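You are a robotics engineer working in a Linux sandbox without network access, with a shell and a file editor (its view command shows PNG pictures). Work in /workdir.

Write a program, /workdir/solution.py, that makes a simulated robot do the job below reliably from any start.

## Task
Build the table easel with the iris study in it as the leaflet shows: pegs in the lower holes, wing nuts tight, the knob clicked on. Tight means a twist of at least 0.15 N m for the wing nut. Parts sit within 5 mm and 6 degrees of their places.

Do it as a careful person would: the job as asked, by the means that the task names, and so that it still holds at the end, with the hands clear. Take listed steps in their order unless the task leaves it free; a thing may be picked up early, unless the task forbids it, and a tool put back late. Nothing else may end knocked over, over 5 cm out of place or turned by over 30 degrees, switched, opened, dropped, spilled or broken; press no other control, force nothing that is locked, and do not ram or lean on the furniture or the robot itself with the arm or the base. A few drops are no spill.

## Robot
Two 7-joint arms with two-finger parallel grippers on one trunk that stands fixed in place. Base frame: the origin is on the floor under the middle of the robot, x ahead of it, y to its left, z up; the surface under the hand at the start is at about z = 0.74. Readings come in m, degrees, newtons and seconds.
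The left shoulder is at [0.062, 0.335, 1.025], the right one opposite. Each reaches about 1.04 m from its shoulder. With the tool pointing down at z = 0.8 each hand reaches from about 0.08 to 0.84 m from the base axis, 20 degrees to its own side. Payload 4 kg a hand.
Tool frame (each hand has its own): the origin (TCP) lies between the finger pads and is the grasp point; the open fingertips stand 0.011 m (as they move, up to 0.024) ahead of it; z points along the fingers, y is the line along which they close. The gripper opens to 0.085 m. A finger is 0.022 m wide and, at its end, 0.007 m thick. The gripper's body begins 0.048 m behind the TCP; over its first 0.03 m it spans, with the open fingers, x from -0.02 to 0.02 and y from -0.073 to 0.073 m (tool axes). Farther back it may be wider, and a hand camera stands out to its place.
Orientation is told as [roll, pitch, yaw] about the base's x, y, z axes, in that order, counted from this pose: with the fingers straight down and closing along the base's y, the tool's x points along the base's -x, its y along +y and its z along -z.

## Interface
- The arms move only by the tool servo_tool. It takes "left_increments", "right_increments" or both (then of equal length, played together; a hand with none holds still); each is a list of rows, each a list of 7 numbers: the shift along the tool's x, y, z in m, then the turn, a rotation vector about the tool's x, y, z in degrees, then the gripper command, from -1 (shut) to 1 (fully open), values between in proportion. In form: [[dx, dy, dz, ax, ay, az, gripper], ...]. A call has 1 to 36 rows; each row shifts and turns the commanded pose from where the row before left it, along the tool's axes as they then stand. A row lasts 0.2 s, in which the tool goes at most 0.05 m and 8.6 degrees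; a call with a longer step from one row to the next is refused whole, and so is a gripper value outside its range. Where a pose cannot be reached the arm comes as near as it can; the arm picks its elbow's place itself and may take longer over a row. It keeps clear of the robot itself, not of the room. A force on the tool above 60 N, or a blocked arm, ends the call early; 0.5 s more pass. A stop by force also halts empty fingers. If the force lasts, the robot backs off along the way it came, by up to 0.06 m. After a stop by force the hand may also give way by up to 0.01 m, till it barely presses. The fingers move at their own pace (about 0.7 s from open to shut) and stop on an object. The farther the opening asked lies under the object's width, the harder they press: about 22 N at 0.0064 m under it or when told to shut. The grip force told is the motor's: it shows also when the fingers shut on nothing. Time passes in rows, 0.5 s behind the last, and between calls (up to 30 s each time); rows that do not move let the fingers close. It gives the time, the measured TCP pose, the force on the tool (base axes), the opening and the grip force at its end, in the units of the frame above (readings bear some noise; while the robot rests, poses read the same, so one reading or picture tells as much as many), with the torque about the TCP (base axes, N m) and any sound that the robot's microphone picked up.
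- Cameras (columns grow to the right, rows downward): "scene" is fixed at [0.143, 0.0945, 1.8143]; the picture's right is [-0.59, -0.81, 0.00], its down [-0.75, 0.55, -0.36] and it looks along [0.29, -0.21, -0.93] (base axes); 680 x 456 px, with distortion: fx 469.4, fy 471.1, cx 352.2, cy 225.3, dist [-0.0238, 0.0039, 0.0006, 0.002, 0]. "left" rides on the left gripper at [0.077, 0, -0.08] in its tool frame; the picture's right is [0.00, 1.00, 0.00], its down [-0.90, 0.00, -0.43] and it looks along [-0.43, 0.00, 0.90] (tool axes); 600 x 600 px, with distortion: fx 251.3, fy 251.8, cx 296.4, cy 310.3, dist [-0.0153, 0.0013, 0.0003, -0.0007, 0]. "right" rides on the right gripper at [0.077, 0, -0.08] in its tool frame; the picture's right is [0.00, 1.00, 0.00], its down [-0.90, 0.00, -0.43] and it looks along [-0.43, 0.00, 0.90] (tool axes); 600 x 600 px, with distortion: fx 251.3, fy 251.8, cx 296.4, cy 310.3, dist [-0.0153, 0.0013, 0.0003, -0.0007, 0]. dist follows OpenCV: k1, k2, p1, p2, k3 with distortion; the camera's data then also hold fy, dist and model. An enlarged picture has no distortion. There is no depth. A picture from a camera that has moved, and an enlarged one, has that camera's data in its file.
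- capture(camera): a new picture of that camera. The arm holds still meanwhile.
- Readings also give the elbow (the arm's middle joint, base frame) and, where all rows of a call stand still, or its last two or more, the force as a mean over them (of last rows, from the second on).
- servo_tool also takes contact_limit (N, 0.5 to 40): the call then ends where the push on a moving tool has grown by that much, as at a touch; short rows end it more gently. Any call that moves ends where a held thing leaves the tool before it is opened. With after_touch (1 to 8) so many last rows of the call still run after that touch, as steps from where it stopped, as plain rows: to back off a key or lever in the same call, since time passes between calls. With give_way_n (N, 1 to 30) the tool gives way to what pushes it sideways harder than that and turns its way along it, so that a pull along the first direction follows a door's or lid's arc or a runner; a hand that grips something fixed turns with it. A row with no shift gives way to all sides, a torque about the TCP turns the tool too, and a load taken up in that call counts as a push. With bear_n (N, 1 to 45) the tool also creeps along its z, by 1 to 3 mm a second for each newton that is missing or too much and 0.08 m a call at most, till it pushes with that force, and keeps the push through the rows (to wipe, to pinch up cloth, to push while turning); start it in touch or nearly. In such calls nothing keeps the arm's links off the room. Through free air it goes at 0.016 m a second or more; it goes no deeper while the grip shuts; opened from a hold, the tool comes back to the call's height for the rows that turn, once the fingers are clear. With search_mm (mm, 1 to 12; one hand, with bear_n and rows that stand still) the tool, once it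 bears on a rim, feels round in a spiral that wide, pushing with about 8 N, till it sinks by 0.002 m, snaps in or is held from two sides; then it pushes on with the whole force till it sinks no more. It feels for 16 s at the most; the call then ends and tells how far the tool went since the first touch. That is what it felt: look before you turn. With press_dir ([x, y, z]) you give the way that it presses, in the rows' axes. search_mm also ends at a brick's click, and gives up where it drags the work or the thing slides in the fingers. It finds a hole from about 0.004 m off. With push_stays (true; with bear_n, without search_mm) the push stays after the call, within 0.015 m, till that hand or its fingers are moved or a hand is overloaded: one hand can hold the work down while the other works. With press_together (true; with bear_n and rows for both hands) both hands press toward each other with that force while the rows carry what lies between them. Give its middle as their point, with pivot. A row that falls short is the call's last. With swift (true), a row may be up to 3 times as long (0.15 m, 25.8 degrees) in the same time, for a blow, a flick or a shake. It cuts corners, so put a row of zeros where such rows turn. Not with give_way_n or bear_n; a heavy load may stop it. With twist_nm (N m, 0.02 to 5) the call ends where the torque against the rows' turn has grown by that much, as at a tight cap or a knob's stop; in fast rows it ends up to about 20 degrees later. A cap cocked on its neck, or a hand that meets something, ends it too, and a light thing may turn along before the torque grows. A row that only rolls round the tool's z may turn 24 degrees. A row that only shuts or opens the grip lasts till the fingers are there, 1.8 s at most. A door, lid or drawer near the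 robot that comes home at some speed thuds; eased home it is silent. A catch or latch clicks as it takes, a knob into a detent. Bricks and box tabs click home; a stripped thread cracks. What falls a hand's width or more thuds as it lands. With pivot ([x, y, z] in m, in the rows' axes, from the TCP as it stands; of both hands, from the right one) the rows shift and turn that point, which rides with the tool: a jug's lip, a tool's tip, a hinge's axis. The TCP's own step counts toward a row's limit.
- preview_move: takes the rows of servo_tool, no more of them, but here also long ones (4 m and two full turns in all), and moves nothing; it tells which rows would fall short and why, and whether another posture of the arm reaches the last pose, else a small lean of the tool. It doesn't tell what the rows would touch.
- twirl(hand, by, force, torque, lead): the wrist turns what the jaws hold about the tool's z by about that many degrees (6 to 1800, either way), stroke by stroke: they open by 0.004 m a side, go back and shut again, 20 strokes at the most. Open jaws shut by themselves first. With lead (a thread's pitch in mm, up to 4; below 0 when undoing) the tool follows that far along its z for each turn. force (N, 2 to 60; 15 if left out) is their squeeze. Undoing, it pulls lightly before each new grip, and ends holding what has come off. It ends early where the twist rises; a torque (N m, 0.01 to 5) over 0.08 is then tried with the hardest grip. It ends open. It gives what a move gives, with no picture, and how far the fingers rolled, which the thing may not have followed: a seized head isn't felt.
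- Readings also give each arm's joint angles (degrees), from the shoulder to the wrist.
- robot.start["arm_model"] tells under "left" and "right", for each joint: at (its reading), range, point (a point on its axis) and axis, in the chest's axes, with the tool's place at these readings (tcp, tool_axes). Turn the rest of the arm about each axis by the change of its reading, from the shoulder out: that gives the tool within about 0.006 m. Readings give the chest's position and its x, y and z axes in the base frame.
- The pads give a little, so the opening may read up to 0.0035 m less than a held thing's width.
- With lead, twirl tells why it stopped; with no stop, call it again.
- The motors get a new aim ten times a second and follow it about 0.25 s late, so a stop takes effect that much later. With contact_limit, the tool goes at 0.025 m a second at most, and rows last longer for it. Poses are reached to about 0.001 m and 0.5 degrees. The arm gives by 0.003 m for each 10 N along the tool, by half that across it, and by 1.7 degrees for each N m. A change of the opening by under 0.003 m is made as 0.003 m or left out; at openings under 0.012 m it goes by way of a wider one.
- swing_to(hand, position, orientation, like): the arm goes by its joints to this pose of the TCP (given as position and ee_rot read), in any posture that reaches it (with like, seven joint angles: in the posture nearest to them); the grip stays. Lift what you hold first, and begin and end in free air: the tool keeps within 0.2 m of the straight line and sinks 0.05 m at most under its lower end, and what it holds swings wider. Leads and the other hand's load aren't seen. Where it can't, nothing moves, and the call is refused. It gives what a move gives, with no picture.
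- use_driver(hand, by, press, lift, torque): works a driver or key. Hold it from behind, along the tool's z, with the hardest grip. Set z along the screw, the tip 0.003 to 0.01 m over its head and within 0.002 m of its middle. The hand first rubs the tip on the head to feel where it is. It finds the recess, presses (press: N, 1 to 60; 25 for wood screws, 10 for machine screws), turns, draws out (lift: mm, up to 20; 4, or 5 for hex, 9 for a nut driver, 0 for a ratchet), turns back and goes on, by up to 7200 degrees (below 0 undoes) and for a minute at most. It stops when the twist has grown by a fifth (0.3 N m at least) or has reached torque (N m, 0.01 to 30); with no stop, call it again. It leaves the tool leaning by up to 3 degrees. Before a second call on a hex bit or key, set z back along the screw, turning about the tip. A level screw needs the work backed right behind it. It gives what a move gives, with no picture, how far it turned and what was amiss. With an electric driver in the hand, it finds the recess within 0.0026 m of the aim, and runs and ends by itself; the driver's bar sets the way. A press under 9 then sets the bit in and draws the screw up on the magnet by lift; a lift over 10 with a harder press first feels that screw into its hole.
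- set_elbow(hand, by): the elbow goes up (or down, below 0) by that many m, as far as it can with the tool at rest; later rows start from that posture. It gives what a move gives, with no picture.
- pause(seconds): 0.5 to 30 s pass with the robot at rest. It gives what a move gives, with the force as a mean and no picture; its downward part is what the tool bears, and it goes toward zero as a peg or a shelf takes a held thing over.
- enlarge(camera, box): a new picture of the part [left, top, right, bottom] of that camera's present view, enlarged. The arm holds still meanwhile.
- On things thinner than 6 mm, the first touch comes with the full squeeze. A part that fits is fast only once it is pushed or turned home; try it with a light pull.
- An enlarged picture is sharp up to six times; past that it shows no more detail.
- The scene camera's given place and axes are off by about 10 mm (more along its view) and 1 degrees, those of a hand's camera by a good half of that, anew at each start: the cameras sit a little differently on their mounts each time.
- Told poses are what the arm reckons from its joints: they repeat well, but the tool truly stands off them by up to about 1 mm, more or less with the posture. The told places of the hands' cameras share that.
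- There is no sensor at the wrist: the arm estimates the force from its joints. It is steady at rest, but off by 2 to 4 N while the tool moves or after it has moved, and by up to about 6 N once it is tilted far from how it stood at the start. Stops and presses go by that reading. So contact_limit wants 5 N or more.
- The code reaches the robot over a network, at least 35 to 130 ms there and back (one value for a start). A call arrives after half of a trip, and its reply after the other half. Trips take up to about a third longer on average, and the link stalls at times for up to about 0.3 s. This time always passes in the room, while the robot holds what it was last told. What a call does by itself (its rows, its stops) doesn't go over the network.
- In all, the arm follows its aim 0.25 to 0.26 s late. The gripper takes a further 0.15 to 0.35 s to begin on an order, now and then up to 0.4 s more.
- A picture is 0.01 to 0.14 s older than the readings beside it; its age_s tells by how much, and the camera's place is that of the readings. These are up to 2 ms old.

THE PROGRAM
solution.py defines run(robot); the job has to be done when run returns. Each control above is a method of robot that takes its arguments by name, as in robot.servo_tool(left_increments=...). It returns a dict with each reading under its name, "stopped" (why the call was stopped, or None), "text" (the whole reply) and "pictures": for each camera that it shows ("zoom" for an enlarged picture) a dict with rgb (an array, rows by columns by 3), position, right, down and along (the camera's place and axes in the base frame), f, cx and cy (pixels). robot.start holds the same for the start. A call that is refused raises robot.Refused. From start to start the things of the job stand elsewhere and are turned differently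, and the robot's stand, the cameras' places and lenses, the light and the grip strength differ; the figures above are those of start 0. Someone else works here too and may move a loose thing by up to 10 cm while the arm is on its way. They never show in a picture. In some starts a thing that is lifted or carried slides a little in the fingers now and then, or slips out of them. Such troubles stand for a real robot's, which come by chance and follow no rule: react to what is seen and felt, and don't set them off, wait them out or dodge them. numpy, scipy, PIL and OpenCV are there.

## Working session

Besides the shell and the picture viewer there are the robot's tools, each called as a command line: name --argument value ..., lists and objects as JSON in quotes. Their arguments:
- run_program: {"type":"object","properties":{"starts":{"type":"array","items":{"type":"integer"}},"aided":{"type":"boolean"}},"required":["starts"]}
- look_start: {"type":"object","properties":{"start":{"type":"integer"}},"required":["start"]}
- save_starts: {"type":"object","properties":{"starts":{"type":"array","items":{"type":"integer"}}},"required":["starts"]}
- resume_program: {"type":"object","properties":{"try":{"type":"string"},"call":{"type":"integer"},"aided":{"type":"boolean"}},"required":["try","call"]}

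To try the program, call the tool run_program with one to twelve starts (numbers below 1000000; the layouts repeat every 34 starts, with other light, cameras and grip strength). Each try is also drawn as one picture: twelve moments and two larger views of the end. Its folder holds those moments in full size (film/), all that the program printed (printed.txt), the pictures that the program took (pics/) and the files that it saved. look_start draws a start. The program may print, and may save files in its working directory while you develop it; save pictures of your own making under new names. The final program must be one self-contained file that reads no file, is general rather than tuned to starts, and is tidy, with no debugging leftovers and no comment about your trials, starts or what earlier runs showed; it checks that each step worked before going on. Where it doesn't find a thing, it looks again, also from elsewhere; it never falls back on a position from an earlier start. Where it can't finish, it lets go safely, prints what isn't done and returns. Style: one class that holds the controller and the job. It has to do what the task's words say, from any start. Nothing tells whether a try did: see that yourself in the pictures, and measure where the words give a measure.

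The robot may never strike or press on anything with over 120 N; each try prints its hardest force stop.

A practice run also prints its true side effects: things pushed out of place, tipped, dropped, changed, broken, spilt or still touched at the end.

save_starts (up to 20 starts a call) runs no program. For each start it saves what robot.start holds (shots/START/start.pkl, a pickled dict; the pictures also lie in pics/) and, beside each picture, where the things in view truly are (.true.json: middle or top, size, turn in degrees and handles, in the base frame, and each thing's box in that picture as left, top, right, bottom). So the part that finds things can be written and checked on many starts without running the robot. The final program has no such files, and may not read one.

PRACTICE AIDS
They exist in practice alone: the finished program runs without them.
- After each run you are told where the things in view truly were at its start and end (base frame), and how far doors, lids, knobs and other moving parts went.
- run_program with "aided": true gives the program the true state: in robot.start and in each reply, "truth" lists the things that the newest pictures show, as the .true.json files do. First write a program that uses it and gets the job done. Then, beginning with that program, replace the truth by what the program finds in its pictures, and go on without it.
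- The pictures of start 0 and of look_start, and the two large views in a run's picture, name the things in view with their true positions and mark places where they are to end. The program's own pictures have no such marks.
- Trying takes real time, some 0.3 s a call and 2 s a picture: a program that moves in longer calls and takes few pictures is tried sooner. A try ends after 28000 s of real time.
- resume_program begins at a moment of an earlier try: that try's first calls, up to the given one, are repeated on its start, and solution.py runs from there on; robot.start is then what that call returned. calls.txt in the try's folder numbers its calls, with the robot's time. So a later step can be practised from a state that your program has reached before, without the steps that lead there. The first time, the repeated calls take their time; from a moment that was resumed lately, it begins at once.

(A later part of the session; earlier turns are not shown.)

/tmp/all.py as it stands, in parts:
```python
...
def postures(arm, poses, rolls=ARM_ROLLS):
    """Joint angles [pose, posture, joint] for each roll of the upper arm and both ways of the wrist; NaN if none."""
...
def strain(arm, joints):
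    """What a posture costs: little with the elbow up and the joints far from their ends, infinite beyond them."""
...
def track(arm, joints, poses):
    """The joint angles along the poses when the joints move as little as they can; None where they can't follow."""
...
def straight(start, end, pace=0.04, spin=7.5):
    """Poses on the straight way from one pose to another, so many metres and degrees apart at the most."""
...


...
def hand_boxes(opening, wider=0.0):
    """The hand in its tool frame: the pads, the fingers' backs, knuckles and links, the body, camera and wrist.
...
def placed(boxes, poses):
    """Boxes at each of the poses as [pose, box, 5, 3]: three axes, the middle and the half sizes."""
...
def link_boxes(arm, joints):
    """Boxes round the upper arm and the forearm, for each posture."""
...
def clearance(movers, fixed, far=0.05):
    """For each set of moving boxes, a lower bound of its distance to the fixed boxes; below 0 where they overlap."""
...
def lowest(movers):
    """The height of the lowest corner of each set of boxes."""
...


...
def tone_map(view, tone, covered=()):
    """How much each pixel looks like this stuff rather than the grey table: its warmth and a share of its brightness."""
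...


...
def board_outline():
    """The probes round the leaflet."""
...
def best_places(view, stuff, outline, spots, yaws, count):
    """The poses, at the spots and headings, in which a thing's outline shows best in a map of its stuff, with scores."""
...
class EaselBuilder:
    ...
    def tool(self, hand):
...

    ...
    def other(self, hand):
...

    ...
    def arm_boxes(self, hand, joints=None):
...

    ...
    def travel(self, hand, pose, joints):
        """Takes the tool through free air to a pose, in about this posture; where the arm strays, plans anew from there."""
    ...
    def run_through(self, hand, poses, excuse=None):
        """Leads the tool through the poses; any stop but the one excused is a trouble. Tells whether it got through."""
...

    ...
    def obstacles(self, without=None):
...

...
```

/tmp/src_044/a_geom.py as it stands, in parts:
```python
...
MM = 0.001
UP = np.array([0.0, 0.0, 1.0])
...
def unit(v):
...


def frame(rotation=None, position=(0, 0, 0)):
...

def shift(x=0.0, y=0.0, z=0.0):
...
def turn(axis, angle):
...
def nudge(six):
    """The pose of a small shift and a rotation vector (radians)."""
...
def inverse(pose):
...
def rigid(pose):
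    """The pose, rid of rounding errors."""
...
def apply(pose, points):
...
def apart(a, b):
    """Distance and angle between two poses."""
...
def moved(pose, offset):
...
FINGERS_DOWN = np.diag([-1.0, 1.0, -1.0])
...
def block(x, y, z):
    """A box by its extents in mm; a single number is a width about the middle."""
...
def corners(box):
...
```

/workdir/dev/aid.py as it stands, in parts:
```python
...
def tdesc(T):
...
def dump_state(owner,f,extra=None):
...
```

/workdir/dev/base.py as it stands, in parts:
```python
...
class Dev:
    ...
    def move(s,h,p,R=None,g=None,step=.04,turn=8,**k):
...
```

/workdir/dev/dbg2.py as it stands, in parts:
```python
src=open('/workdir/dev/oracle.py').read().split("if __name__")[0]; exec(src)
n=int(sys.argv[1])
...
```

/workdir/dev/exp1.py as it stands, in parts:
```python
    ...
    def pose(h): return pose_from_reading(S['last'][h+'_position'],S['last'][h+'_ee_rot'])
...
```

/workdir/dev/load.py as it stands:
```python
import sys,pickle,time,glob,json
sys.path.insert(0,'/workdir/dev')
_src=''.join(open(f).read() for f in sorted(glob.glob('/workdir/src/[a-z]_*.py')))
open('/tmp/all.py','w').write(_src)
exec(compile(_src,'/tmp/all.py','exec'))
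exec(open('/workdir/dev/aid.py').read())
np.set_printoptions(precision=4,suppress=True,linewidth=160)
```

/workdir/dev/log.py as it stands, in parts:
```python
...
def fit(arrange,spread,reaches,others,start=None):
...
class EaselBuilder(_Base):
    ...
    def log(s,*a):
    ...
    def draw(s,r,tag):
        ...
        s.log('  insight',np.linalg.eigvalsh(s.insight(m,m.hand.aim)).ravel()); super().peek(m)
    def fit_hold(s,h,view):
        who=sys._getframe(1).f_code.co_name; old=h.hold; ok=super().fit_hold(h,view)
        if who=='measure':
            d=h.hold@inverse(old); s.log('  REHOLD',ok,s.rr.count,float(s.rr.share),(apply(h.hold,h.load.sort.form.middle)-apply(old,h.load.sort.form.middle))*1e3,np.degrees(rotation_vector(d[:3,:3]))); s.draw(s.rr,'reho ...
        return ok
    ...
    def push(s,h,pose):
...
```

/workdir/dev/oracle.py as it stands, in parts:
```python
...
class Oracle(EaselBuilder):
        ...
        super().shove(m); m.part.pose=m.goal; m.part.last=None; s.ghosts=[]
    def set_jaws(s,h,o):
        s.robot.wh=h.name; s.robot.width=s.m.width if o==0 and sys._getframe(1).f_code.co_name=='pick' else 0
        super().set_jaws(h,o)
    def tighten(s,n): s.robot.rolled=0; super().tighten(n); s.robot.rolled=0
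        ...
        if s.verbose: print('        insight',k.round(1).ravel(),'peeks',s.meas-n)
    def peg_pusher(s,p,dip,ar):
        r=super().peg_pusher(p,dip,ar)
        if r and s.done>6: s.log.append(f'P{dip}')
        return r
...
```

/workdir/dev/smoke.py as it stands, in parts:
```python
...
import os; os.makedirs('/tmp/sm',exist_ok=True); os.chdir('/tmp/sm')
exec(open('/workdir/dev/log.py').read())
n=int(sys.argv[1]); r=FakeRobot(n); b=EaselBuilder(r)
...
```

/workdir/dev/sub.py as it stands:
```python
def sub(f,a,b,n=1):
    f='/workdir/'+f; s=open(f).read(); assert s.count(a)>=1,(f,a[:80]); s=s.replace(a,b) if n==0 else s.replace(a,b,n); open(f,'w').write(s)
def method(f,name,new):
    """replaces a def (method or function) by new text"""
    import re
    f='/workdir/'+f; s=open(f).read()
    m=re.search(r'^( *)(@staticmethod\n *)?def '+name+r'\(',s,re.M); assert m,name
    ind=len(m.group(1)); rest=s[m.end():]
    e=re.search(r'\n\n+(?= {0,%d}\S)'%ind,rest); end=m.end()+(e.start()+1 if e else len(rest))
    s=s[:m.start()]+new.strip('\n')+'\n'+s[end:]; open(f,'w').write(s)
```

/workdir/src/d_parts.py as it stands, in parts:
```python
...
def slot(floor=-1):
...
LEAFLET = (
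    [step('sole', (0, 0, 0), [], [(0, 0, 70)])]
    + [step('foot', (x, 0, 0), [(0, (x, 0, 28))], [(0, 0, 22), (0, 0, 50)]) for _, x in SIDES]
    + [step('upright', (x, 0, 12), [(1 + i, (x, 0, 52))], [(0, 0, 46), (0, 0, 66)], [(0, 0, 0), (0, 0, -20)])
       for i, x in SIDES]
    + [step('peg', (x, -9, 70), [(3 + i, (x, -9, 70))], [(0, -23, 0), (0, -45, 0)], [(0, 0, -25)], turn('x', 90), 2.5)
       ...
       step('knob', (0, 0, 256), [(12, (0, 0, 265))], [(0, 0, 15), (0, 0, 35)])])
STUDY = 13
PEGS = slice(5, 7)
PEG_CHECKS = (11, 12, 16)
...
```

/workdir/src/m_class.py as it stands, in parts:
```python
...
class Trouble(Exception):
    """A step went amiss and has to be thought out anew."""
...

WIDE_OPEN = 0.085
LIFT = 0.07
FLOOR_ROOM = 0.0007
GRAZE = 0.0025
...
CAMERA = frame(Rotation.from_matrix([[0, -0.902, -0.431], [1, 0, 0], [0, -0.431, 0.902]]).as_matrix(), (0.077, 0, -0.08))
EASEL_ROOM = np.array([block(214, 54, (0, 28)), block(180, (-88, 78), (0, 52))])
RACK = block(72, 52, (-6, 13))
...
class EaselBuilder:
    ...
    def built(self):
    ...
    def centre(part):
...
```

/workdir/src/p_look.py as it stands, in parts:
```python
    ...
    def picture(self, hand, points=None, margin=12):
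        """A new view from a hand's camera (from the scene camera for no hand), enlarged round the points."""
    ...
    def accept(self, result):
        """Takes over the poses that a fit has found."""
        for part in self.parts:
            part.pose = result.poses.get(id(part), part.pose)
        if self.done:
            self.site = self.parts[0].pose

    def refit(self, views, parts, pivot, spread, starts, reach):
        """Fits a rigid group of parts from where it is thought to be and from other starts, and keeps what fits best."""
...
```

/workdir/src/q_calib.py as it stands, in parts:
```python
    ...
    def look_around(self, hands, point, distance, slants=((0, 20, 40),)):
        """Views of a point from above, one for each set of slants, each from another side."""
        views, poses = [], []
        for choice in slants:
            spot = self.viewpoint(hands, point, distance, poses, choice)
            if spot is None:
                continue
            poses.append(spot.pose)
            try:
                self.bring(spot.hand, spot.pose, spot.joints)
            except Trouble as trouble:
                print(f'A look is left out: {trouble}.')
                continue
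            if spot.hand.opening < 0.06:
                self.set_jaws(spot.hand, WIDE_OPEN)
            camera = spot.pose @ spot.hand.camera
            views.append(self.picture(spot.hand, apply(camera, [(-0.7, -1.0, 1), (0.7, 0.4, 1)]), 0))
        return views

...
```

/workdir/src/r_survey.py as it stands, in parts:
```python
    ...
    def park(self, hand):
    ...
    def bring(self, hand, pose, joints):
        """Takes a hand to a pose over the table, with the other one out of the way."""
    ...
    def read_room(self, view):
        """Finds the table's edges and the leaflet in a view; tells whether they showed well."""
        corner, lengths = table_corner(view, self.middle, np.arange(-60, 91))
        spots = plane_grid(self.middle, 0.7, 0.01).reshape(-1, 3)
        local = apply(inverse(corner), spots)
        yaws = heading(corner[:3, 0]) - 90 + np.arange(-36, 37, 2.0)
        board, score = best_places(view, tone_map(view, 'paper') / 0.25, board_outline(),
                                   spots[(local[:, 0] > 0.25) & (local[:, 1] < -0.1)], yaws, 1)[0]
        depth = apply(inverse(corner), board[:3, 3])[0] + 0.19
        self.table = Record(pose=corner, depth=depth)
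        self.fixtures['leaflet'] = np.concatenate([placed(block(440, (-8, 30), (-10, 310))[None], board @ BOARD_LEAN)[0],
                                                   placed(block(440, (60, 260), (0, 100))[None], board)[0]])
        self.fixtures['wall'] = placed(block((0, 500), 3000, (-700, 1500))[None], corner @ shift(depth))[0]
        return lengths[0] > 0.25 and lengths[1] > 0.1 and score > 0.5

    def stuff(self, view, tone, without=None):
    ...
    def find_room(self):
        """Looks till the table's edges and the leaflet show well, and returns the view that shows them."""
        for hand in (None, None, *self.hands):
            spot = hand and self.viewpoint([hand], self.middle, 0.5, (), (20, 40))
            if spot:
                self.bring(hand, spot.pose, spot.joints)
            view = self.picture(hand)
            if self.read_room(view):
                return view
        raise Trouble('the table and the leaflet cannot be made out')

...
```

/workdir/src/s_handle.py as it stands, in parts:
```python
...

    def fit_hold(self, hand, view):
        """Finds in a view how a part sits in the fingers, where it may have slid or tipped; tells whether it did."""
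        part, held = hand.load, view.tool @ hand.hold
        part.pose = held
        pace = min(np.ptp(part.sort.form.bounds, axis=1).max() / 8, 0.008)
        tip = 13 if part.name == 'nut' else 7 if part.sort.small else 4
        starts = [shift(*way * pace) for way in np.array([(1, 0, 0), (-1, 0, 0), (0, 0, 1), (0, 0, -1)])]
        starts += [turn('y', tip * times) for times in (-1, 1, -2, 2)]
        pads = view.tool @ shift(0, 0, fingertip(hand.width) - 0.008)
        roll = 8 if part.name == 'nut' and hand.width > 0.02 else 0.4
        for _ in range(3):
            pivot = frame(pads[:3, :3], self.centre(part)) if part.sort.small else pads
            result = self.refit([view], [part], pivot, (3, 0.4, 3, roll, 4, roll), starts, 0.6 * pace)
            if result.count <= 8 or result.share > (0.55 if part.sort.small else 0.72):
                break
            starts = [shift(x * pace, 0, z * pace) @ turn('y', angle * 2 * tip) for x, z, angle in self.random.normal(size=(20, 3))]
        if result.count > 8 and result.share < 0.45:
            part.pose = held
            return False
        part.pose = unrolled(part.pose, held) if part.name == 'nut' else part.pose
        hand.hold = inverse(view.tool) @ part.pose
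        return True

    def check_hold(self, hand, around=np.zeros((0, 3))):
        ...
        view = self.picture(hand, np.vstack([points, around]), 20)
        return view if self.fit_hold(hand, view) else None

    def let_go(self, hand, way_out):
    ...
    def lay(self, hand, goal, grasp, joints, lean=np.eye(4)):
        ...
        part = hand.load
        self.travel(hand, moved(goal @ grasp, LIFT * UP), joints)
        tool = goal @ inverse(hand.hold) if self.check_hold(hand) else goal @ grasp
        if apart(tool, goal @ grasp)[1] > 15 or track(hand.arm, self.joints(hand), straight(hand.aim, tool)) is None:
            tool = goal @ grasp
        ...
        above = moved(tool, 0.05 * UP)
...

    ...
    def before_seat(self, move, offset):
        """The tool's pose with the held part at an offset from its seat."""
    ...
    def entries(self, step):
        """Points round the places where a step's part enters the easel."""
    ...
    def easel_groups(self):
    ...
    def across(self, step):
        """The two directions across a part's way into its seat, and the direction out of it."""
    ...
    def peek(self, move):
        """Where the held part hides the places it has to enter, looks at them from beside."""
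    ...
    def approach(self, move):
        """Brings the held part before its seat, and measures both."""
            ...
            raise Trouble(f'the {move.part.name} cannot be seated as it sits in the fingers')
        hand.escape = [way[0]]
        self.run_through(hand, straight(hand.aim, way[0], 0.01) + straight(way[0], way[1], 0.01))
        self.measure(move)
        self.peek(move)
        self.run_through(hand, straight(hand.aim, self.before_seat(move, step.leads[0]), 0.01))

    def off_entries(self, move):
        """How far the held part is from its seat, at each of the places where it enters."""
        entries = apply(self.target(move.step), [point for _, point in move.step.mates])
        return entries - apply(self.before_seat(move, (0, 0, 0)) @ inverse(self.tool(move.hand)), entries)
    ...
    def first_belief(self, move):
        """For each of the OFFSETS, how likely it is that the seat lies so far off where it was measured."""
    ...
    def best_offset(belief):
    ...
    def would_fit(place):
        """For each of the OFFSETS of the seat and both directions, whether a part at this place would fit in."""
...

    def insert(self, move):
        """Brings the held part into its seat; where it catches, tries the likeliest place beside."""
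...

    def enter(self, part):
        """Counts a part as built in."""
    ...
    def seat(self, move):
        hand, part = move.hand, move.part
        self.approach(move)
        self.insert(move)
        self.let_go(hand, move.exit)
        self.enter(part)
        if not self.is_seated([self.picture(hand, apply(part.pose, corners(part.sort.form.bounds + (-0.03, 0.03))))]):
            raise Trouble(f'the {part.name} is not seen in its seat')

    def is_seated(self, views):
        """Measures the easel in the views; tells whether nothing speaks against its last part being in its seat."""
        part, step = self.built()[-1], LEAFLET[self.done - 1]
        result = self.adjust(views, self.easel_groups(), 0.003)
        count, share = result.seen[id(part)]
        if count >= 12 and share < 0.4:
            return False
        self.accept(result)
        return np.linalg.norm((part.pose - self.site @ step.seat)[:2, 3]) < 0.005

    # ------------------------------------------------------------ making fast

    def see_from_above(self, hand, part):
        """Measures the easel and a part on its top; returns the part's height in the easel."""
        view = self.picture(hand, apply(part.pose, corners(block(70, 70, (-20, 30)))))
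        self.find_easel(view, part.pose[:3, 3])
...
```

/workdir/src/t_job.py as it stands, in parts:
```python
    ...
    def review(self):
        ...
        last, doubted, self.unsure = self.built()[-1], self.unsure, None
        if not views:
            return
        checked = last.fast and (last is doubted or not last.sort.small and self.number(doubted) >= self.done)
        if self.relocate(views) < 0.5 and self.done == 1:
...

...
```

View /tmp/m.png

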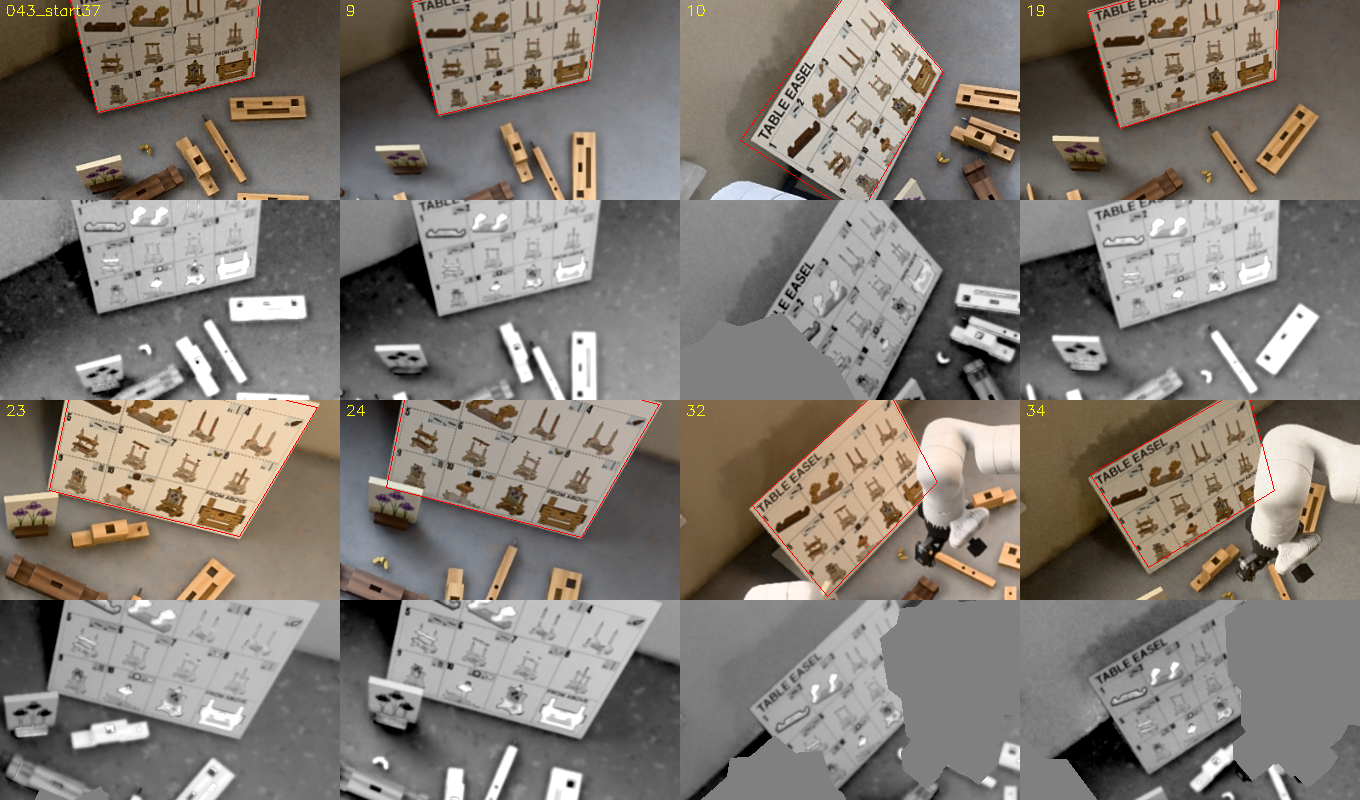

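```bash
cd /workdir && cat > /tmp/e.py <<'EOF'
exec(open('/workdir/dev/sub.py').read())
sub('src/r_survey.py','''        board, score = best_places(view, tone_map(view, 'paper') / 0.25, board_outline(),
''','''        paper = tone_map(view, 'paper')
        board, score = best_places(view, (paper - np.nanpercentile(paper, 30)) / 0.25, board_outline(),
''')
sub('src/r_survey.py','''        return lengths[0] > 0.25 and lengths[1] > 0.1 and score > 0.5
''','''        return min(lengths[0] / 0.25, lengths[1] / 0.1, score / 0.5) > 0.88 ** (self.spent[0] - 1)
''')
sub('src/r_survey.py','''self.viewpoint([hand], self.middle, 0.5, (), (20, 40))''','''self.viewpoint([hand], self.middle, 0.5, (20, 40), self.obstacles(), slant_cost)''')
method('src/q_calib.py','viewpoint','''
    def viewpoint(self, hands, point, distance, slants, fixed, drawback):
        """A hand, and a free pose and posture for it, that shows a point well from that far; None if there is none.

        The tool has one of the slants from the vertical; drawback tells what each of its poses costs.
        """
        tools = np.array([turn('z', side) @ turn('y', slant) @ turn('z', yaw) @ frame(FINGERS_DOWN) for slant in slants
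                          for side in (range(0, 360, 30) if slant else (0,)) for yaw in range(0, 360, 30)])
        best = Record(cost=np.inf)
        for hand in hands:
            tools[:, :3, 3] = point - tools[:, :3, :3] @ apply(hand.camera, distance * unit((0, -0.3, 1)))
            joints, boxes = postures(hand.arm, tools), placed(hand_boxes(WIDE_OPEN), tools)
            free = (clearance(boxes, fixed) > 0.03) & (lowest(boxes) > self.height + 0.03)
            cost = strain(hand.arm, joints) + np.abs(np.nan_to_num(joints) - self.joints(hand)).max(2) / 120
            cost += np.where(free, drawback(tools), np.inf)[:, None]
            for i, k in zip(*np.unravel_index(np.argsort(cost, None)[:150], cost.shape)):
                if cost[i, k] < best.cost and clearance(link_boxes(hand.arm, joints[i, k])[:, 1:], fixed)[0] > 0.03:
                    best = Record(cost=cost[i, k], hand=hand, pose=tools[i].copy(), joints=joints[i, k])
        return best if np.isfinite(best.cost) else None
''')
sub('src/q_calib.py','''        views, poses = [], []
        for choice in slants:
            spot = self.viewpoint(hands, point, distance, poses, choice)
''','''        views, poses = [], []
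        for choice in slants:
            spot = self.viewpoint(hands, point, distance, choice, self.obstacles(), lambda tools: slant_cost(tools, poses))
''')
sub('src/m_class.py','''

WIDE_OPEN = 0.085''','''

def slant_cost(tools, unlike=()):
    """What it costs to look with the tool in each of these poses; it has to be turned well away from those unlike."""
    alike = [any(apart(tool, pose)[1] < 80 for pose in unlike) for tool in tools]
    return np.where(alike, np.inf, np.degrees(np.arccos(np.clip(-tools[:, 2, 2], -1, 1))) / 25)


WIDE_OPEN = 0.085''')
method('src/p_look.py','adjust','''
    def adjust(self, views, groups, reach, cover=None, without=None):
        """Fits groups of parts to the views; each group is (parts, pivot, spreads in mm and degrees).

        The result tells the new poses, and for each part how many samples were in sight and matched.
        reach is how far off, in metres, the parts may appear at first. Where the easel is among the
        parts, it also tells how the other views lie to the first.
        """
        parts = list({id(part): part for members, _, _ in groups for part in members}.values())
        astray = len(views) - 1 if self.done and any(part is self.parts[0] for part in parts) else 0
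        spreads = np.array([spread for _, _, spread in groups] + [CAMERA_PLAY] * astray) * ([MM] * 3 + [np.pi / 180] * 3)
        free, starts = spreads > 0, [view.pose for view in views]
        pivots = [(pivot, inverse(pivot)) for _, pivot, _ in groups]
        poses, eyes = {}, list(starts)

        def arrange(numbers):
            sixes = np.zeros(spreads.shape)
            sixes[free] = numbers
            poses.update({id(part): part.pose for part in parts})
            for (members, _, _), (pivot, back), six in list(zip(groups, pivots, sixes))[::-1]:
                motion = pivot @ nudge(six) @ back
                poses.update({id(part): motion @ poses[id(part)] for part in members})
            eyes[1:1 + astray] = [start @ nudge(six) for start, six in zip(starts[1:], sixes[len(groups):])]
            return [(part, view, eye, part.sort.form, poses[id(part)]) for view, eye in zip(views, eyes) for part in parts]

        def others(part, _):
            return [(each.sort.form.solids, poses.get(id(each), each.pose), -0.0004) for each in self.parts
                    if each is not part and each is not without and each.pose is not None
                    and np.linalg.norm(each.pose[:3, 3] - part.pose[:3, 3]) < 0.35]

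        near = np.median([np.linalg.norm(self.centre(part) - starts[0][:3, 3]) for part in parts])
        widest = float(np.clip(reach * views[0].f / near, 3, 30))
        prior, count = np.diag(spreads[free] ** 2), free[:len(groups)].sum()
        prior[:count, :count] += 0 if cover is None else cover
        result = fit(arrange, prior, [r for r in (widest, widest / 2, widest / 4) if r > 3] + [3, 2], others)
        sights = arrange(result.numbers)
        for view, start in zip(views, starts):
            view.pose = start
        result.poses, result.eyes = {key: rigid(pose) for key, pose in poses.items()}, list(zip(views, eyes))
        result.score, result.cover = result.count * (result.share - 0.4), result.cover[:count, :count]
        result.seen = {id(part): (0, 0.0) for part in parts}
        for (part, *_), (count, share) in zip(sights, result.support):
            before = result.seen[id(part)]
            result.seen[id(part)] = (before[0] + count, (before[0] * before[1] + count * share) / max(before[0] + count, 1))
        return result
''')
sub('src/p_look.py','''            part.pose = result.poses.get(id(part), part.pose)
''','''            part.pose = result.poses.get(id(part), part.pose)
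        for view, eye in result.eyes:
            view.pose = eye
''')
sub('src/m_class.py','''EASEL_ROOM = ''','''CAMERA_PLAY = (2, 2, 2, 0.3, 0.3, 0.3)
EASEL_ROOM = ''')
# ---- handling
sub('src/s_handle.py','''    def fit_hold(self, hand, view):
        """Finds in a view how a part sits in the fingers, where it may have slid or tipped; tells whether it did."""
        part, held = hand.load, view.tool @ hand.hold
''','''    def fit_hold(self, hand, views):
        """Finds how a part sits in the fingers, where it may have slid or tipped; the first view is that hand's own."""
        part, view = hand.load, views[0]
        held = view.tool @ hand.hold
''')
sub('src/s_handle.py','''        held = view.tool @ hand.hold
        part.pose = held
''','''        part.pose = held = view.tool @ hand.hold
''')
sub('src/s_handle.py','''        starts += [turn('y', tip * times) for times in (-1, 1, -2, 2)]
''','''        starts += [turn('y', side * tip * times) for times in (1, 2, 0.25, 0.5)[:2 * len(views)] for side in (-1, 1)]
''')
sub('src/s_handle.py','result = self.refit([view], [part], pivot, (3, 0.4, 3, roll','result = self.refit(views, [part], pivot, (3, 0.4, 3, roll')
sub('src/s_handle.py','return view if self.fit_hold(hand, view) else None','return view if self.fit_hold(hand, [view]) else None')
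sub('src/s_handle.py','''        self.travel(hand, moved(goal @ grasp, LIFT * UP), joints)
''','''        self.bring(hand, moved(goal @ grasp, LIFT * UP), joints)
''')
method('src/s_handle.py','measure','''
    def side_views(self, move):
        """A view of a part's way into its seat from the other hand, if that keeps watch."""
        points = apply(self.site, move.step.mates[0][1] + corners(block(170, 60, 260)))
        return [self.picture(move.watch, points, 0)] if move.watch else []

    def measure(self, move, unrest=0.15, shove=0.0):
        """Measures the held part and the easel together, adding to what the last pictures told.

        Meanwhile the parts may have used that share of their play, and the easel may have been shoved so far.
        """
        hand, part = move.hand, move.part
        points = apply(self.tool(hand) @ hand.hold, corners(part.sort.form.bounds))
        tall = np.ptp(points[:, 2]) > 0.1
        view = self.picture(hand, np.vstack([self.entries(move.step), points[:0] if tall else points]))
        part.pose, views = view.tool @ hand.hold, [view, *self.side_views(move)]
        if shove:
            lever = np.sign(move.step.seat[0, 3]) * 0.185
            starts = [turn('z', np.degrees(way / lever)) for way in np.linspace(shove, 0, 3, endpoint=False)]
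            self.refit([view], self.built(), self.site @ shift(-0.62 * lever), (1, 1, 0, 0, 0, 0.4), starts, 0.002)
        if move.watch:
            for each, eye in self.adjust(views, self.easel_groups(), 0.005).eyes:
                each.pose = eye
            self.fit_hold(hand, views)
        groups = [([part], view.tool, (1.5, 0.4, 1.5, 0.4, 2, 0.4))] + self.easel_groups()
        if self.cover is not None:
            groups = [(members, pivot, np.multiply(spread, unrest if k else 0.4))
                      for k, (members, pivot, spread) in enumerate(groups)]
        result = self.adjust(views, groups, 0.003, self.cover)
        count, share = result.seen[id(part)]
        if count > (60 if tall else 25) and share < (0.45 if part.sort.small else 0.68) and not move.watch:
            if not self.fit_hold(hand, views):
                raise Trouble(f'the {part.name} sits askew in the fingers')
            result = self.adjust(views, groups, 0.003, self.cover)
        self.accept(result)
        self.cover, hand.hold = result.cover, inverse(view.tool) @ part.pose
        return result

    def post_watch(self, move):
        """Brings the other hand to where its camera shows how the held part leans in the fingers; None if it can't."""
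        hand, watch, point = move.hand, self.other(move.hand), apply(self.site, move.step.mates[0][1])
        seated = self.before_seat(move, (0, 0, 0))
        path = track(hand.arm, self.joints(hand), straight(hand.aim, seated) + straight(seated, moved(seated, move.exit)))
        if path is None:
            return None
        fixed = np.concatenate([self.obstacles(), *(self.arm_boxes(hand, joints) for joints in path)])

        def drawback(tools):
            eyes = (tools @ watch.camera)[:, :3, 3]
            facing = np.abs(unit(eyes - point) @ hand.aim[:3, 1])
            lines = np.array([[shift(*dot) for dot in np.linspace(point, eye, 8)] for eye in eyes])
            dots = placed(np.zeros((1, 3, 2)), lines).reshape(len(eyes), -1, 5, 3)
            seen = clearance(dots, self.arm_boxes(hand)) > 0.015
            return np.where(seen & (facing > 0.45), 8 * (1 - facing), np.inf)

        spots = [self.viewpoint([watch], point, far, (40, 55, 70, 85), fixed, drawback) for far in (0.22, 0.29, 0.37)]
        for spot in sorted(filter(None, spots), key=lambda spot: spot.cost):
            try:
                self.travel(watch, spot.pose, spot.joints)
            except Trouble as trouble:
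                print(f'A look is left out: {trouble}.')
                continue
            self.set_jaws(watch, WIDE_OPEN)
            if clearance(self.arm_boxes(watch)[None, -2:], fixed[len(self.obstacles()):])[0] > 0.01:
                return watch
        self.park(watch)
        return None
''')
sub('src/s_handle.py','''        hand.escape = [way[0]]
        self.run_through(hand, straight(hand.aim, way[0], 0.01) + straight(way[0], way[1], 0.01))
        self.measure(move)
        self.peek(move)
''','''        hand.escape = [way[0]]
        self.run_through(hand, straight(hand.aim, way[0], 0.01))
        move.watch = self.post_watch(move) if step.name == 'mast' else None
        if not move.watch:
            self.run_through(hand, straight(way[0], way[1], 0.01))
        self.measure(move)
        if not move.watch:
            self.peek(move)
''')
sub('src/s_handle.py','''    def insert(self, move):''','''    def lined_up(self, move, mouth, height):
        """The tool's pose with the mast's end so high over a slot's mouth, and the mast in line with the rail's slot."""
        rail = self.parts[RAIL].pose
        up = unit(rail[:3, 3] - mouth) if mouth[2] < rail[2, 3] else UP
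        side = unit(np.cross(up, rail[:3, 0]))
        mast = frame(np.column_stack([np.cross(side, up), side, up]), mouth + height * up)
        return mast @ move.turn @ inverse(move.hand.hold)

    def sink(self, move):
        """Lowers the mast through the slots of the rail, the ledge and the sole, one after the other."""
        hand, sides = move.hand, self.across(move.step)[0]
        hand.escape = [self.before_seat(move, lead) for lead in move.step.leads]
        for number, depth in ((RAIL, 0.008), (LEDGE, 0.008), (0, 0.021)):
            part, belief = self.parts[number], self.first_belief(move)

            def mouth(offset=(0, 0)):
                return apply(part.pose, (0, 0, part.sort.form.bounds[2, 1])) + offset @ sides

            if number != RAIL:
                self.push(hand, self.lined_up(move, mouth(), 0.008))
            self.measure(move, 0.7)
            for _ in range(10):
                offset = self.best_offset(belief)
                self.run_through(hand, [self.lined_up(move, mouth(offset), height * MM) for height in (8, 8, 5, 3)])
                self.push(hand, self.lined_up(move, mouth(offset), -depth))
                place = move.part.pose[:3, 3] - mouth()
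                self.measure(move, 0.7)
                if move.part.pose[2, 3] < mouth()[2] - depth + 0.004:
                    break
                belief *= (1 - 0.8 * self.would_fit(sides @ place).prod(2)) * (1 - 0.35 * self.would_fit(offset).prod(2))
                self.run_through(hand, [moved(hand.aim, 0.005 * UP)])
                self.measure(move, 0.7)
            else:
                raise Trouble(f'the mast does not go through the {part.name}')

    def insert(self, move):''')
sub('src/s_handle.py','''        self.approach(move)
        self.insert(move)
        self.let_go(hand, move.exit)
        self.enter(part)
        if not self.is_seated([self.picture(hand, apply(part.pose, corners(part.sort.form.bounds + (-0.03, 0.03))))]):
''','''        self.approach(move)
        (self.sink if part.name == 'mast' else self.insert)(move)
        self.let_go(hand, move.exit)
        self.enter(part)
        view = self.picture(hand, apply(part.pose, corners(part.sort.form.bounds + (-0.03, 0.03))))
        if not self.is_seated([view, *self.side_views(move)]):
''')
method('src/s_handle.py','is_seated','''
    def is_seated(self, views):
        """Measures the easel in the views; tells whether nothing speaks against its last part being in its seat."""
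        part, step = self.built()[-1], LEAFLET[self.done - 1]
        for least in (0.4, 0.65):
            result = self.adjust(views, self.easel_groups(), 0.003)
            count, share = result.seen[id(part)]
            if share > least if count >= 12 else least < 0.5:
                self.accept(result)
                if np.linalg.norm((part.pose - self.site @ step.seat)[:2, 3]) < 0.005:
                    return True
            if part.name != 'nut':
                part.pose = self.site @ step.seat
        return False
''')
sub('src/d_parts.py','STUDY = 13\n','LEDGE, RAIL, STUDY = 8, 9, 13\n')
sub('src/t_job.py','''        if not views:
            return
''','''        for peg in self.parts[PEGS] if self.done > RAIL else ():
            peg.fast = False
        if not views:
            return
''')
sub('dev/log.py','''    def fit_hold(s,h,view):''','''    def post_watch(s,m):
        w=super().post_watch(m); s.log('  WATCH',w and tdesc(w.aim)); return w
    def lined_up(s,m,mouth,height):
        if height<0: s.log('  sink',apply(inverse(s.site),mouth)*1e3,'end',apply(inverse(s.site),m.part.pose[:3,3])*1e3)
        return super().lined_up(m,mouth,height)
    def fit_hold(s,h,view):''')
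sub('dev/log.py',"if who=='measure':","if who=='measure' and (len(view)==1 or apart(old,h.hold)[1]>.4):")
sub('dev/log.py',"s.draw(s.rr,'rehold_'+h.load.name)","len(view)>1 or s.draw(s.rr,'rehold_'+h.load.name)")
sub('dev/oracle.py','''    def peg_pusher(s,p,dip,ar):''','''    def post_watch(s,m):
        dump_state(s,f'/tmp/mast{s.n}.pkl',m) if 0 else None
        t=time.time(); w=super().post_watch(m); p=apply(s.site,m.step.mates[0][1])
        if w: e=(w.aim@w.camera)[:3,3]-p; s.log.append(f'W{abs(unit(e)@m.hand.aim[:3,1]):.2f}/{np.linalg.norm(e):.2f}/{time.time()-t:.1f}s')
        else: s.log.append('NOWATCH')
        return w
    def peg_pusher(s,p,dip,ar):''')
EOF
python3 /tmp/e.py; grep -n "shown\|viewpoint(" src/*.py dev/log.py dev/oracle.py | cut -c1-150; grep -n "def nudge" -A6 src/a_geom.py;  grep -n "def unit" -A4 src/a_geom.py; export OMP_NUM_THREADS=1; (python3 dev/oracle.py 8,5 & python3 dev/oracle.py 11,7; wait) 2>&1 | cut -c1-420
```

```text
src/q_calib.py:2:    def viewpoint(self, hands, point, distance, slants, fixed, drawback):
src/q_calib.py:25:            spot = self.viewpoint(hands, point, distance, choice, self.obstacles(), lambda tools: slant_cost(tools, poses))
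src/r_survey.py:138:            spot = hand and self.viewpoint([hand], self.middle, 0.5, (20, 40), self.obstacles(), slant_cost)
src/s_handle.py:196:        spots = [self.viewpoint([watch], point, far, (40, 55, 70, 85), fixed, drawback) for far in (0.22, 0.29, 0.37)]
44:def nudge(six):
45-    """The pose of a small shift and a rotation vector (radians)."""
46-    return frame(cv2.Rodrigues(np.asarray(six[3:], float))[0], six[:3])
47-
48-
49-def inverse(pose):
50-    return frame(pose[:3, :3].T, -pose[:3, :3].T @ pose[:3, 3])
22:def unit(v):
23-    v = np.asarray(v, float)
24-    return v / np.maximum(np.linalg.norm(v, axis=-1, keepdims=True), 1e-12)
25-
26-
With 12 parts in place: the mast slipped out of the fingers.
With 12 parts in place: 'types.SimpleNamespace' object has no attribute 'maps'.
With 12 parts in place: 'types.SimpleNamespace' object has no attribute 'maps'.
With 12 parts in place: 'types.SimpleNamespace' object has no attribute 'maps'.
With 12 parts in place: 'types.SimpleNamespace' object has no attribute 'maps'.
With 12 parts in place: 'types.SimpleNamespace' object has no attribute 'maps'.
With 12 parts in place: 'types.SimpleNamespace' object has no attribute 'maps'.
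With 12 parts in place: 'types.SimpleNamespace' object has no attribute 'maps'.
With 12 parts in place: 'types.SimpleNamespace' object has no attribute 'maps'.
With 12 parts in place: 'types.SimpleNamespace' object has no attribute 'maps'.
With 12 parts in place: 'types.SimpleNamespace' object has no attribute 'maps'.
With 12 parts in place: 'types.SimpleNamespace' object has no attribute 'maps'.
With 12 parts in place: 'types.SimpleNamespace' object has no attribute 'maps'.
With 12 parts in place: 'types.SimpleNamespace' object has no attribute 'maps'.
With 12 parts in place: 'types.SimpleNamespace' object has no attribute 'maps'.
With 12 parts in place: 'types.SimpleNamespace' object has no attribute 'maps'.
With 12 parts in place: 'types.SimpleNamespace' object has no attribute 'maps'.
With 12 parts in place: 'types.SimpleNamespace' object has no attribute 'maps'.
With 12 parts in place: 'types.SimpleNamespace' object has no attribute 'maps'.
With 12 parts in place: 'types.SimpleNamespace' object has no attribute 'maps'.
With 12 parts in place: 'types.SimpleNamespace' object has no attribute 'maps'.
Not done: mast, study, clamp, knob.
== 8 site [0.56 0.08] -150 t=961 calls=440 swings=32 short=0 cpu=34 foot>:l0.9 upright>:l3.4 clamp>:r1.3 sole>:l4.1 sole:l0.6 foot:l0.9 foot:r3.6* upright:l1.7 upright>:r3.9 upright:l3.2 peg:l4.2 peg:r4.6 trough:l0.6* rail>:r3.4 ledge>:r8.4 ledge:r4.1* rail:r1.2* nut>:r3.7 nut:l0.7* P6 P8 nut>:r4.4 nut>:r2.5 nut:l0.7* P6 P8 mast:l2.0 W0.93/0.29/0.6s
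With 12 parts in place: the mast slipped out of the fingers.
With 12 parts in place: 'types.SimpleNamespace' object has no attribute 'maps'.
With 12 parts in place: 'types.SimpleNamespace' object has no attribute 'maps'.
With 12 parts in place: 'types.SimpleNamespace' object has no attribute 'maps'.
With 12 parts in place: 'types.SimpleNamespace' object has no attribute 'maps'.
With 12 parts in place: 'types.SimpleNamespace' object has no attribute 'maps'.
With 12 parts in place: 'types.SimpleNamespace' object has no attribute 'maps'.
With 12 parts in place: 'types.SimpleNamespace' object has no attribute 'maps'.
With 12 parts in place: 'types.SimpleNamespace' object has no attribute 'maps'.
With 12 parts in place: 'types.SimpleNamespace' object has no attribute 'maps'.
With 12 parts in place: 'types.SimpleNamespace' object has no attribute 'maps'.
With 12 parts in place: 'types.SimpleNamespace' object has no attribute 'maps'.
With 12 parts in place: 'types.SimpleNamespace' object has no attribute 'maps'.
With 12 parts in place: 'types.SimpleNamespace' object has no attribute 'maps'.
With 12 parts in place: 'types.SimpleNamespace' object has no attribute 'maps'.
With 12 parts in place: 'types.SimpleNamespace' object has no attribute 'maps'.
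With 12 parts in place: 'types.SimpleNamespace' object has no attribute 'maps'.
With 12 parts in place: 'types.SimpleNamespace' object has no attribute 'maps'.
With 12 parts in place: 'types.SimpleNamespace' object has no attribute 'maps'.
With 12 parts in place: 'types.SimpleNamespace' object has no attribute 'maps'.
With 12 parts in place: 'types.SimpleNamespace' object has no attribute 'maps'.
Not done: mast, study, clamp, knob.
== 11 site [ 0.56 -0.  ] -120 t=933 calls=428 swings=36 short=0 cpu=35 foot>:l1.3 nut>:r1.8 knob>:r2.5 nut~:l6.7 sole:l0.7 foot:r1.4 foot:l2.4 upright>:r2.7 upright:l2.7 upright>:l2.7 upright:r1.5 peg:l3.6 peg:l3.8 trough:l0.6* ledge>:r5.2 ledge:l4.7* rail:r1.5* nut:l1.0* P6 P8 nut>:r7.2 nut>:r1.7 nut:r0.6* P6 P8 mast:l4.0 W0.88/0.22/0.6s
With 12 parts in place: the mast slipped out of the fingers.
With 12 parts in place: 'types.SimpleNamespace' object has no attribute 'maps'.
With 12 parts in place: 'types.SimpleNamespace' object has no attribute 'maps'.
With 12 parts in place: 'types.SimpleNamespace' object has no attribute 'maps'.
With 12 parts in place: 'types.SimpleNamespace' object has no attribute 'maps'.
With 12 parts in place: 'types.SimpleNamespace' object has no attribute 'maps'.
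With 12 parts in place: 'types.SimpleNamespace' object has no attribute 'maps'.
With 12 parts in place: 'types.SimpleNamespace' object has no attribute 'maps'.
With 12 parts in place: 'types.SimpleNamespace' object has no attribute 'maps'.
With 12 parts in place: 'types.SimpleNamespace' object has no attribute 'maps'.
With 12 parts in place: 'types.SimpleNamespace' object has no attribute 'maps'.
With 12 parts in place: 'types.SimpleNamespace' object has no attribute 'maps'.
With 12 parts in place: 'types.SimpleNamespace' object has no attribute 'maps'.
With 12 parts in place: 'types.SimpleNamespace' object has no attribute 'maps'.
With 12 parts in place: 'types.SimpleNamespace' object has no attribute 'maps'.
With 12 parts in place: 'types.SimpleNamespace' object has no attribute 'maps'.
With 12 parts in place: 'types.SimpleNamespace' object has no attribute 'maps'.
With 12 parts in place: 'types.SimpleNamespace' object has no attribute 'maps'.
With 12 parts in place: 'types.SimpleNamespace' object has no attribute 'maps'.
With 12 parts in place: 'types.SimpleNamespace' object has no attribute 'maps'.
With 12 parts in place: 'types.SimpleNamespace' object has no attribute 'maps'.
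Not done: mast, study, clamp, knob.
== 7 site [ 0.51 -0.  ] 0 t=805 calls=380 swings=30 short=0 cpu=29 sole:r0.6 foot:r0.2 foot:r0.4 upright:l2.0 upright>:r3.3 upright:l2.1 peg:r3.9 peg:r4.1 trough:l0.8* ledge>:r6.9 ledge:l3.3* rail:r1.2* nut>:l3.7 nut:r0.9* P8 P8 nut>:r3.9 nut:l0.9* P8 P8 mast:l2.6 W0.98/0.37/0.7s
With 12 parts in place: the mast slipped out of the fingers.
With 12 parts in place: 'types.SimpleNamespace' object has no attribute 'maps'.
With 12 parts in place: 'types.SimpleNamespace' object has no attribute 'maps'.
With 12 parts in place: 'types.SimpleNamespace' object has no attribute 'maps'.
With 12 parts in place: 'types.SimpleNamespace' object has no attribute 'maps'.
With 12 parts in place: 'types.SimpleNamespace' object has no attribute 'maps'.
With 12 parts in place: 'types.SimpleNamespace' object has no attribute 'maps'.
With 12 parts in place: 'types.SimpleNamespace' object has no attribute 'maps'.
With 12 parts in place: 'types.SimpleNamespace' object has no attribute 'maps'.
With 12 parts in place: 'types.SimpleNamespace' object has no attribute 'maps'.
With 12 parts in place: 'types.SimpleNamespace' object has no attribute 'maps'.
With 12 parts in place: 'types.SimpleNamespace' object has no attribute 'maps'.
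With 12 parts in place: 'types.SimpleNamespace' object has no attribute 'maps'.
With 12 parts in place: 'types.SimpleNamespace' object has no attribute 'maps'.
With 12 parts in place: 'types.SimpleNamespace' object has no attribute 'maps'.
With 12 parts in place: 'types.SimpleNamespace' object has no attribute 'maps'.
With 12 parts in place: 'types.SimpleNamespace' object has no attribute 'maps'.
With 12 parts in place: 'types.SimpleNamespace' object has no attribute 'maps'.
With 12 parts in place: 'types.SimpleNamespace' object has no attribute 'maps'.
With 12 parts in place: 'types.SimpleNamespace' object has no attribute 'maps'.
With 12 parts in place: 'types.SimpleNamespace' object has no attribute 'maps'.
Not done: mast, study, clamp, knob.
== 5 site [ 0.58 -0.05] -45 t=807 calls=383 swings=23 short=0 cpu=32 nut>:r2.6 clamp>:l1.3 sole:l0.3 foot:l0.2 foot:r1.7 upright:l3.1 upright:r5.4 peg:r3.5 peg:r3.5 trough:r1.0* mast>:l2.7 ledge>:r6.1 ledge:l3.7* rail:r1.5* nut:r0.7* P8 P8 nut>:r3.3 nut:r1.0* P8 P8 mast:l3.1 W0.92/0.37/0.6s
```

```bash
cd /workdir && cat > /tmp/e.py <<'EOF'
exec(open('/workdir/dev/sub.py').read())
sub('dev/oracle.py','''    def set_jaws(s,h,o):
''','''    def set_jaws(s,h,o):
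        if s.other(h).load is not None: return super().set_jaws(h,o)
''')
sub('src/s_handle.py','''        fixed = np.concatenate([self.obstacles(), *(self.arm_boxes(hand, joints) for joints in path)])
''','''        swept = np.concatenate([self.arm_boxes(hand, joints) for joints in path])
        fixed = np.concatenate([self.obstacles(), swept])
''')
sub('src/s_handle.py','''clearance(self.arm_boxes(watch)[None, -2:], fixed[len(self.obstacles()):])[0] > 0.01''','''clearance(self.arm_boxes(watch)[None], swept)[0] > 0.01''')
EOF
python3 /tmp/e.py; export OMP_NUM_THREADS=1; (python3 dev/oracle.py $(seq -s, 0 2 33) > /tmp/o1.txt 2>&1 & python3 dev/oracle.py $(seq -s, 1 2 33) > /tmp/o2.txt 2>&1; wait) & sleep 200; cat /tmp/o1.txt /tmp/o2.txt | uniq | sed 's/cpu=\([0-9]*\).*ledge:/cpu=\1 .. /' | cut -c1-260
```

```text
The easel is built.
== 0 site [ 0.46 -0.25] -60 t=900 calls=456 swings=15 short=0 cpu=40 .. l3.7* rail:r2.2* nut>:r1.0 nut:r0.8* P8 P6 nut>:l1.4 nut:r0.7* P8 P6 mast:l3.4 W0.84/0.37/0.7s study:r1.7** clamp:r0.6 knob:r1.0 P8 P6
The easel is built.
== 2 site [ 0.61 -0.15] -30 t=1009 calls=479 swings=30 short=0 cpu=26 .. l5.7* rail:r1.1* nut:r0.8* P8 P8 nut>:r5.0 nut>:l2.9 nut:r1.1* P8 P8 mast:l1.9 W0.99/0.37/0.7s study:l1.4** clamp:r0.7* knob:r1.7 P8 P8
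The easel is built.
== 4 site [ 0.64 -0.2 ] -45 t=996 calls=477 swings=22 short=0 cpu=30 .. r3.6* rail:r1.2* nut>:l2.3 nut:r0.7* P8 P8 nut>:r3.9 nut>:l2.3 nut:r1.1* P8 P8 mast:l2.5 W0.94/0.37/0.6s study:l1.9** clamp:r0.8 knob:r2.0 P8 P8
The easel is built.
== 6 site [ 0.62 -0.07] -46 t=978 calls=479 swings=16 short=0 cpu=32 .. r3.9* rail:r1.4* nut>:r4.1 nut>:r2.5 nut:l0.8* P8 P8 nut>:r7.6 nut>:l3.8 nut:r1.8* P8 P8 mast:l2.6 W0.91/0.37/0.6s study:l1.3** clamp:r1.5* knob:r1.5 P8 P8
The easel is built.
== 8 site [0.56 0.08] -150 t=1103 calls=515 swings=33 short=0 cpu=33 .. r4.1* rail:r1.2* nut>:r3.7 nut:l0.7* P6 P8 nut>:r4.4 nut>:r2.5 nut:l0.7* P6 P8 mast:l2.0 W0.93/0.29/0.7s study:l2.3* clamp:l1.6* knob:l1.4 P8 P8
The easel is built.
== 10 site [ 0.58 -0.05] -60 t=985 calls=464 swings=38 short=0 cpu=32 .. r4.7* rail:r1.1* nut>:l4.7 nut:l1.6* P8 P8 nut>:l5.1 nut>:l1.6 nut:r0.8* P8 P8 mast:l2.4 W0.93/0.22/0.6s study:l1.3** clamp:r0.8* knob:r1.5 P8 P8
The easel is built.
== 1 site [ 0.57 -0.09] -50 t=930 calls=443 swings=22 short=0 cpu=23 .. r5.2* rail:r1.0* nut>:l2.8 nut:l0.8* P8 P8 nut>:l3.4 nut:r0.9* P8 P8 mast:l2.6 W0.98/0.37/0.7s study:l1.3** clamp:r1.1* knob:r1.2 P8 P8
The easel is built.
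== 3 site [0.51 0.03] -60 t=977 calls=477 swings=26 short=0 cpu=30 .. r2.5* rail:r1.0* nut>:r3.7 nut:r1.0* P8 P6 nut>:r7.0 nut>:r1.6 nut:r1.0* P8 P6 mast:l3.1 W0.90/0.37/0.6s study:l1.2** clamp:l0.8* knob:r1.4 P8 P6
The easel is built.
== 5 site [ 0.58 -0.05] -45 t=958 calls=461 swings=28 short=0 cpu=36 .. l3.7* rail:r1.5* nut:r0.7* P8 P8 nut>:r3.3 nut:r1.0* P8 P8 mast:l3.1 W0.92/0.37/0.7s study:l1.3** clamp:l0.8 knob:r1.5 P8 P8
The easel is built.
== 7 site [ 0.51 -0.  ] 0 t=949 calls=456 swings=29 short=0 cpu=33 .. l3.3* rail:r1.2* nut>:l3.7 nut:r0.9* P8 P8 nut>:r3.9 nut:l0.9* P8 P8 mast:l2.6 W0.98/0.37/0.7s study:l1.7** clamp:r0.8* knob:r1.2 P8 P8
The easel is built.
== 9 site [0.61 0.07] -135 t=1000 calls=486 swings=26 short=0 cpu=32 .. l4.3* rail:l1.8* nut:l1.3* P8 P8 nut>:r2.1 nut:r0.7* P8 P8 mast:l2.3 W0.80/0.29/0.7s study:l2.3* clamp:l1.3 knob:l1.2 P8 P8
The easel is built.
== 11 site [ 0.56 -0.  ] -120 t=1092 calls=509 swings=40 short=0 cpu=34 .. l4.7* rail:r1.5* nut:l1.0* P6 P8 nut>:r7.2 nut>:r1.7 nut:r0.6* P6 P8 mast:l4.0 W0.88/0.22/0.7s study:l1.4** clamp:l1.1* knob:r1.4 P6 P8
```

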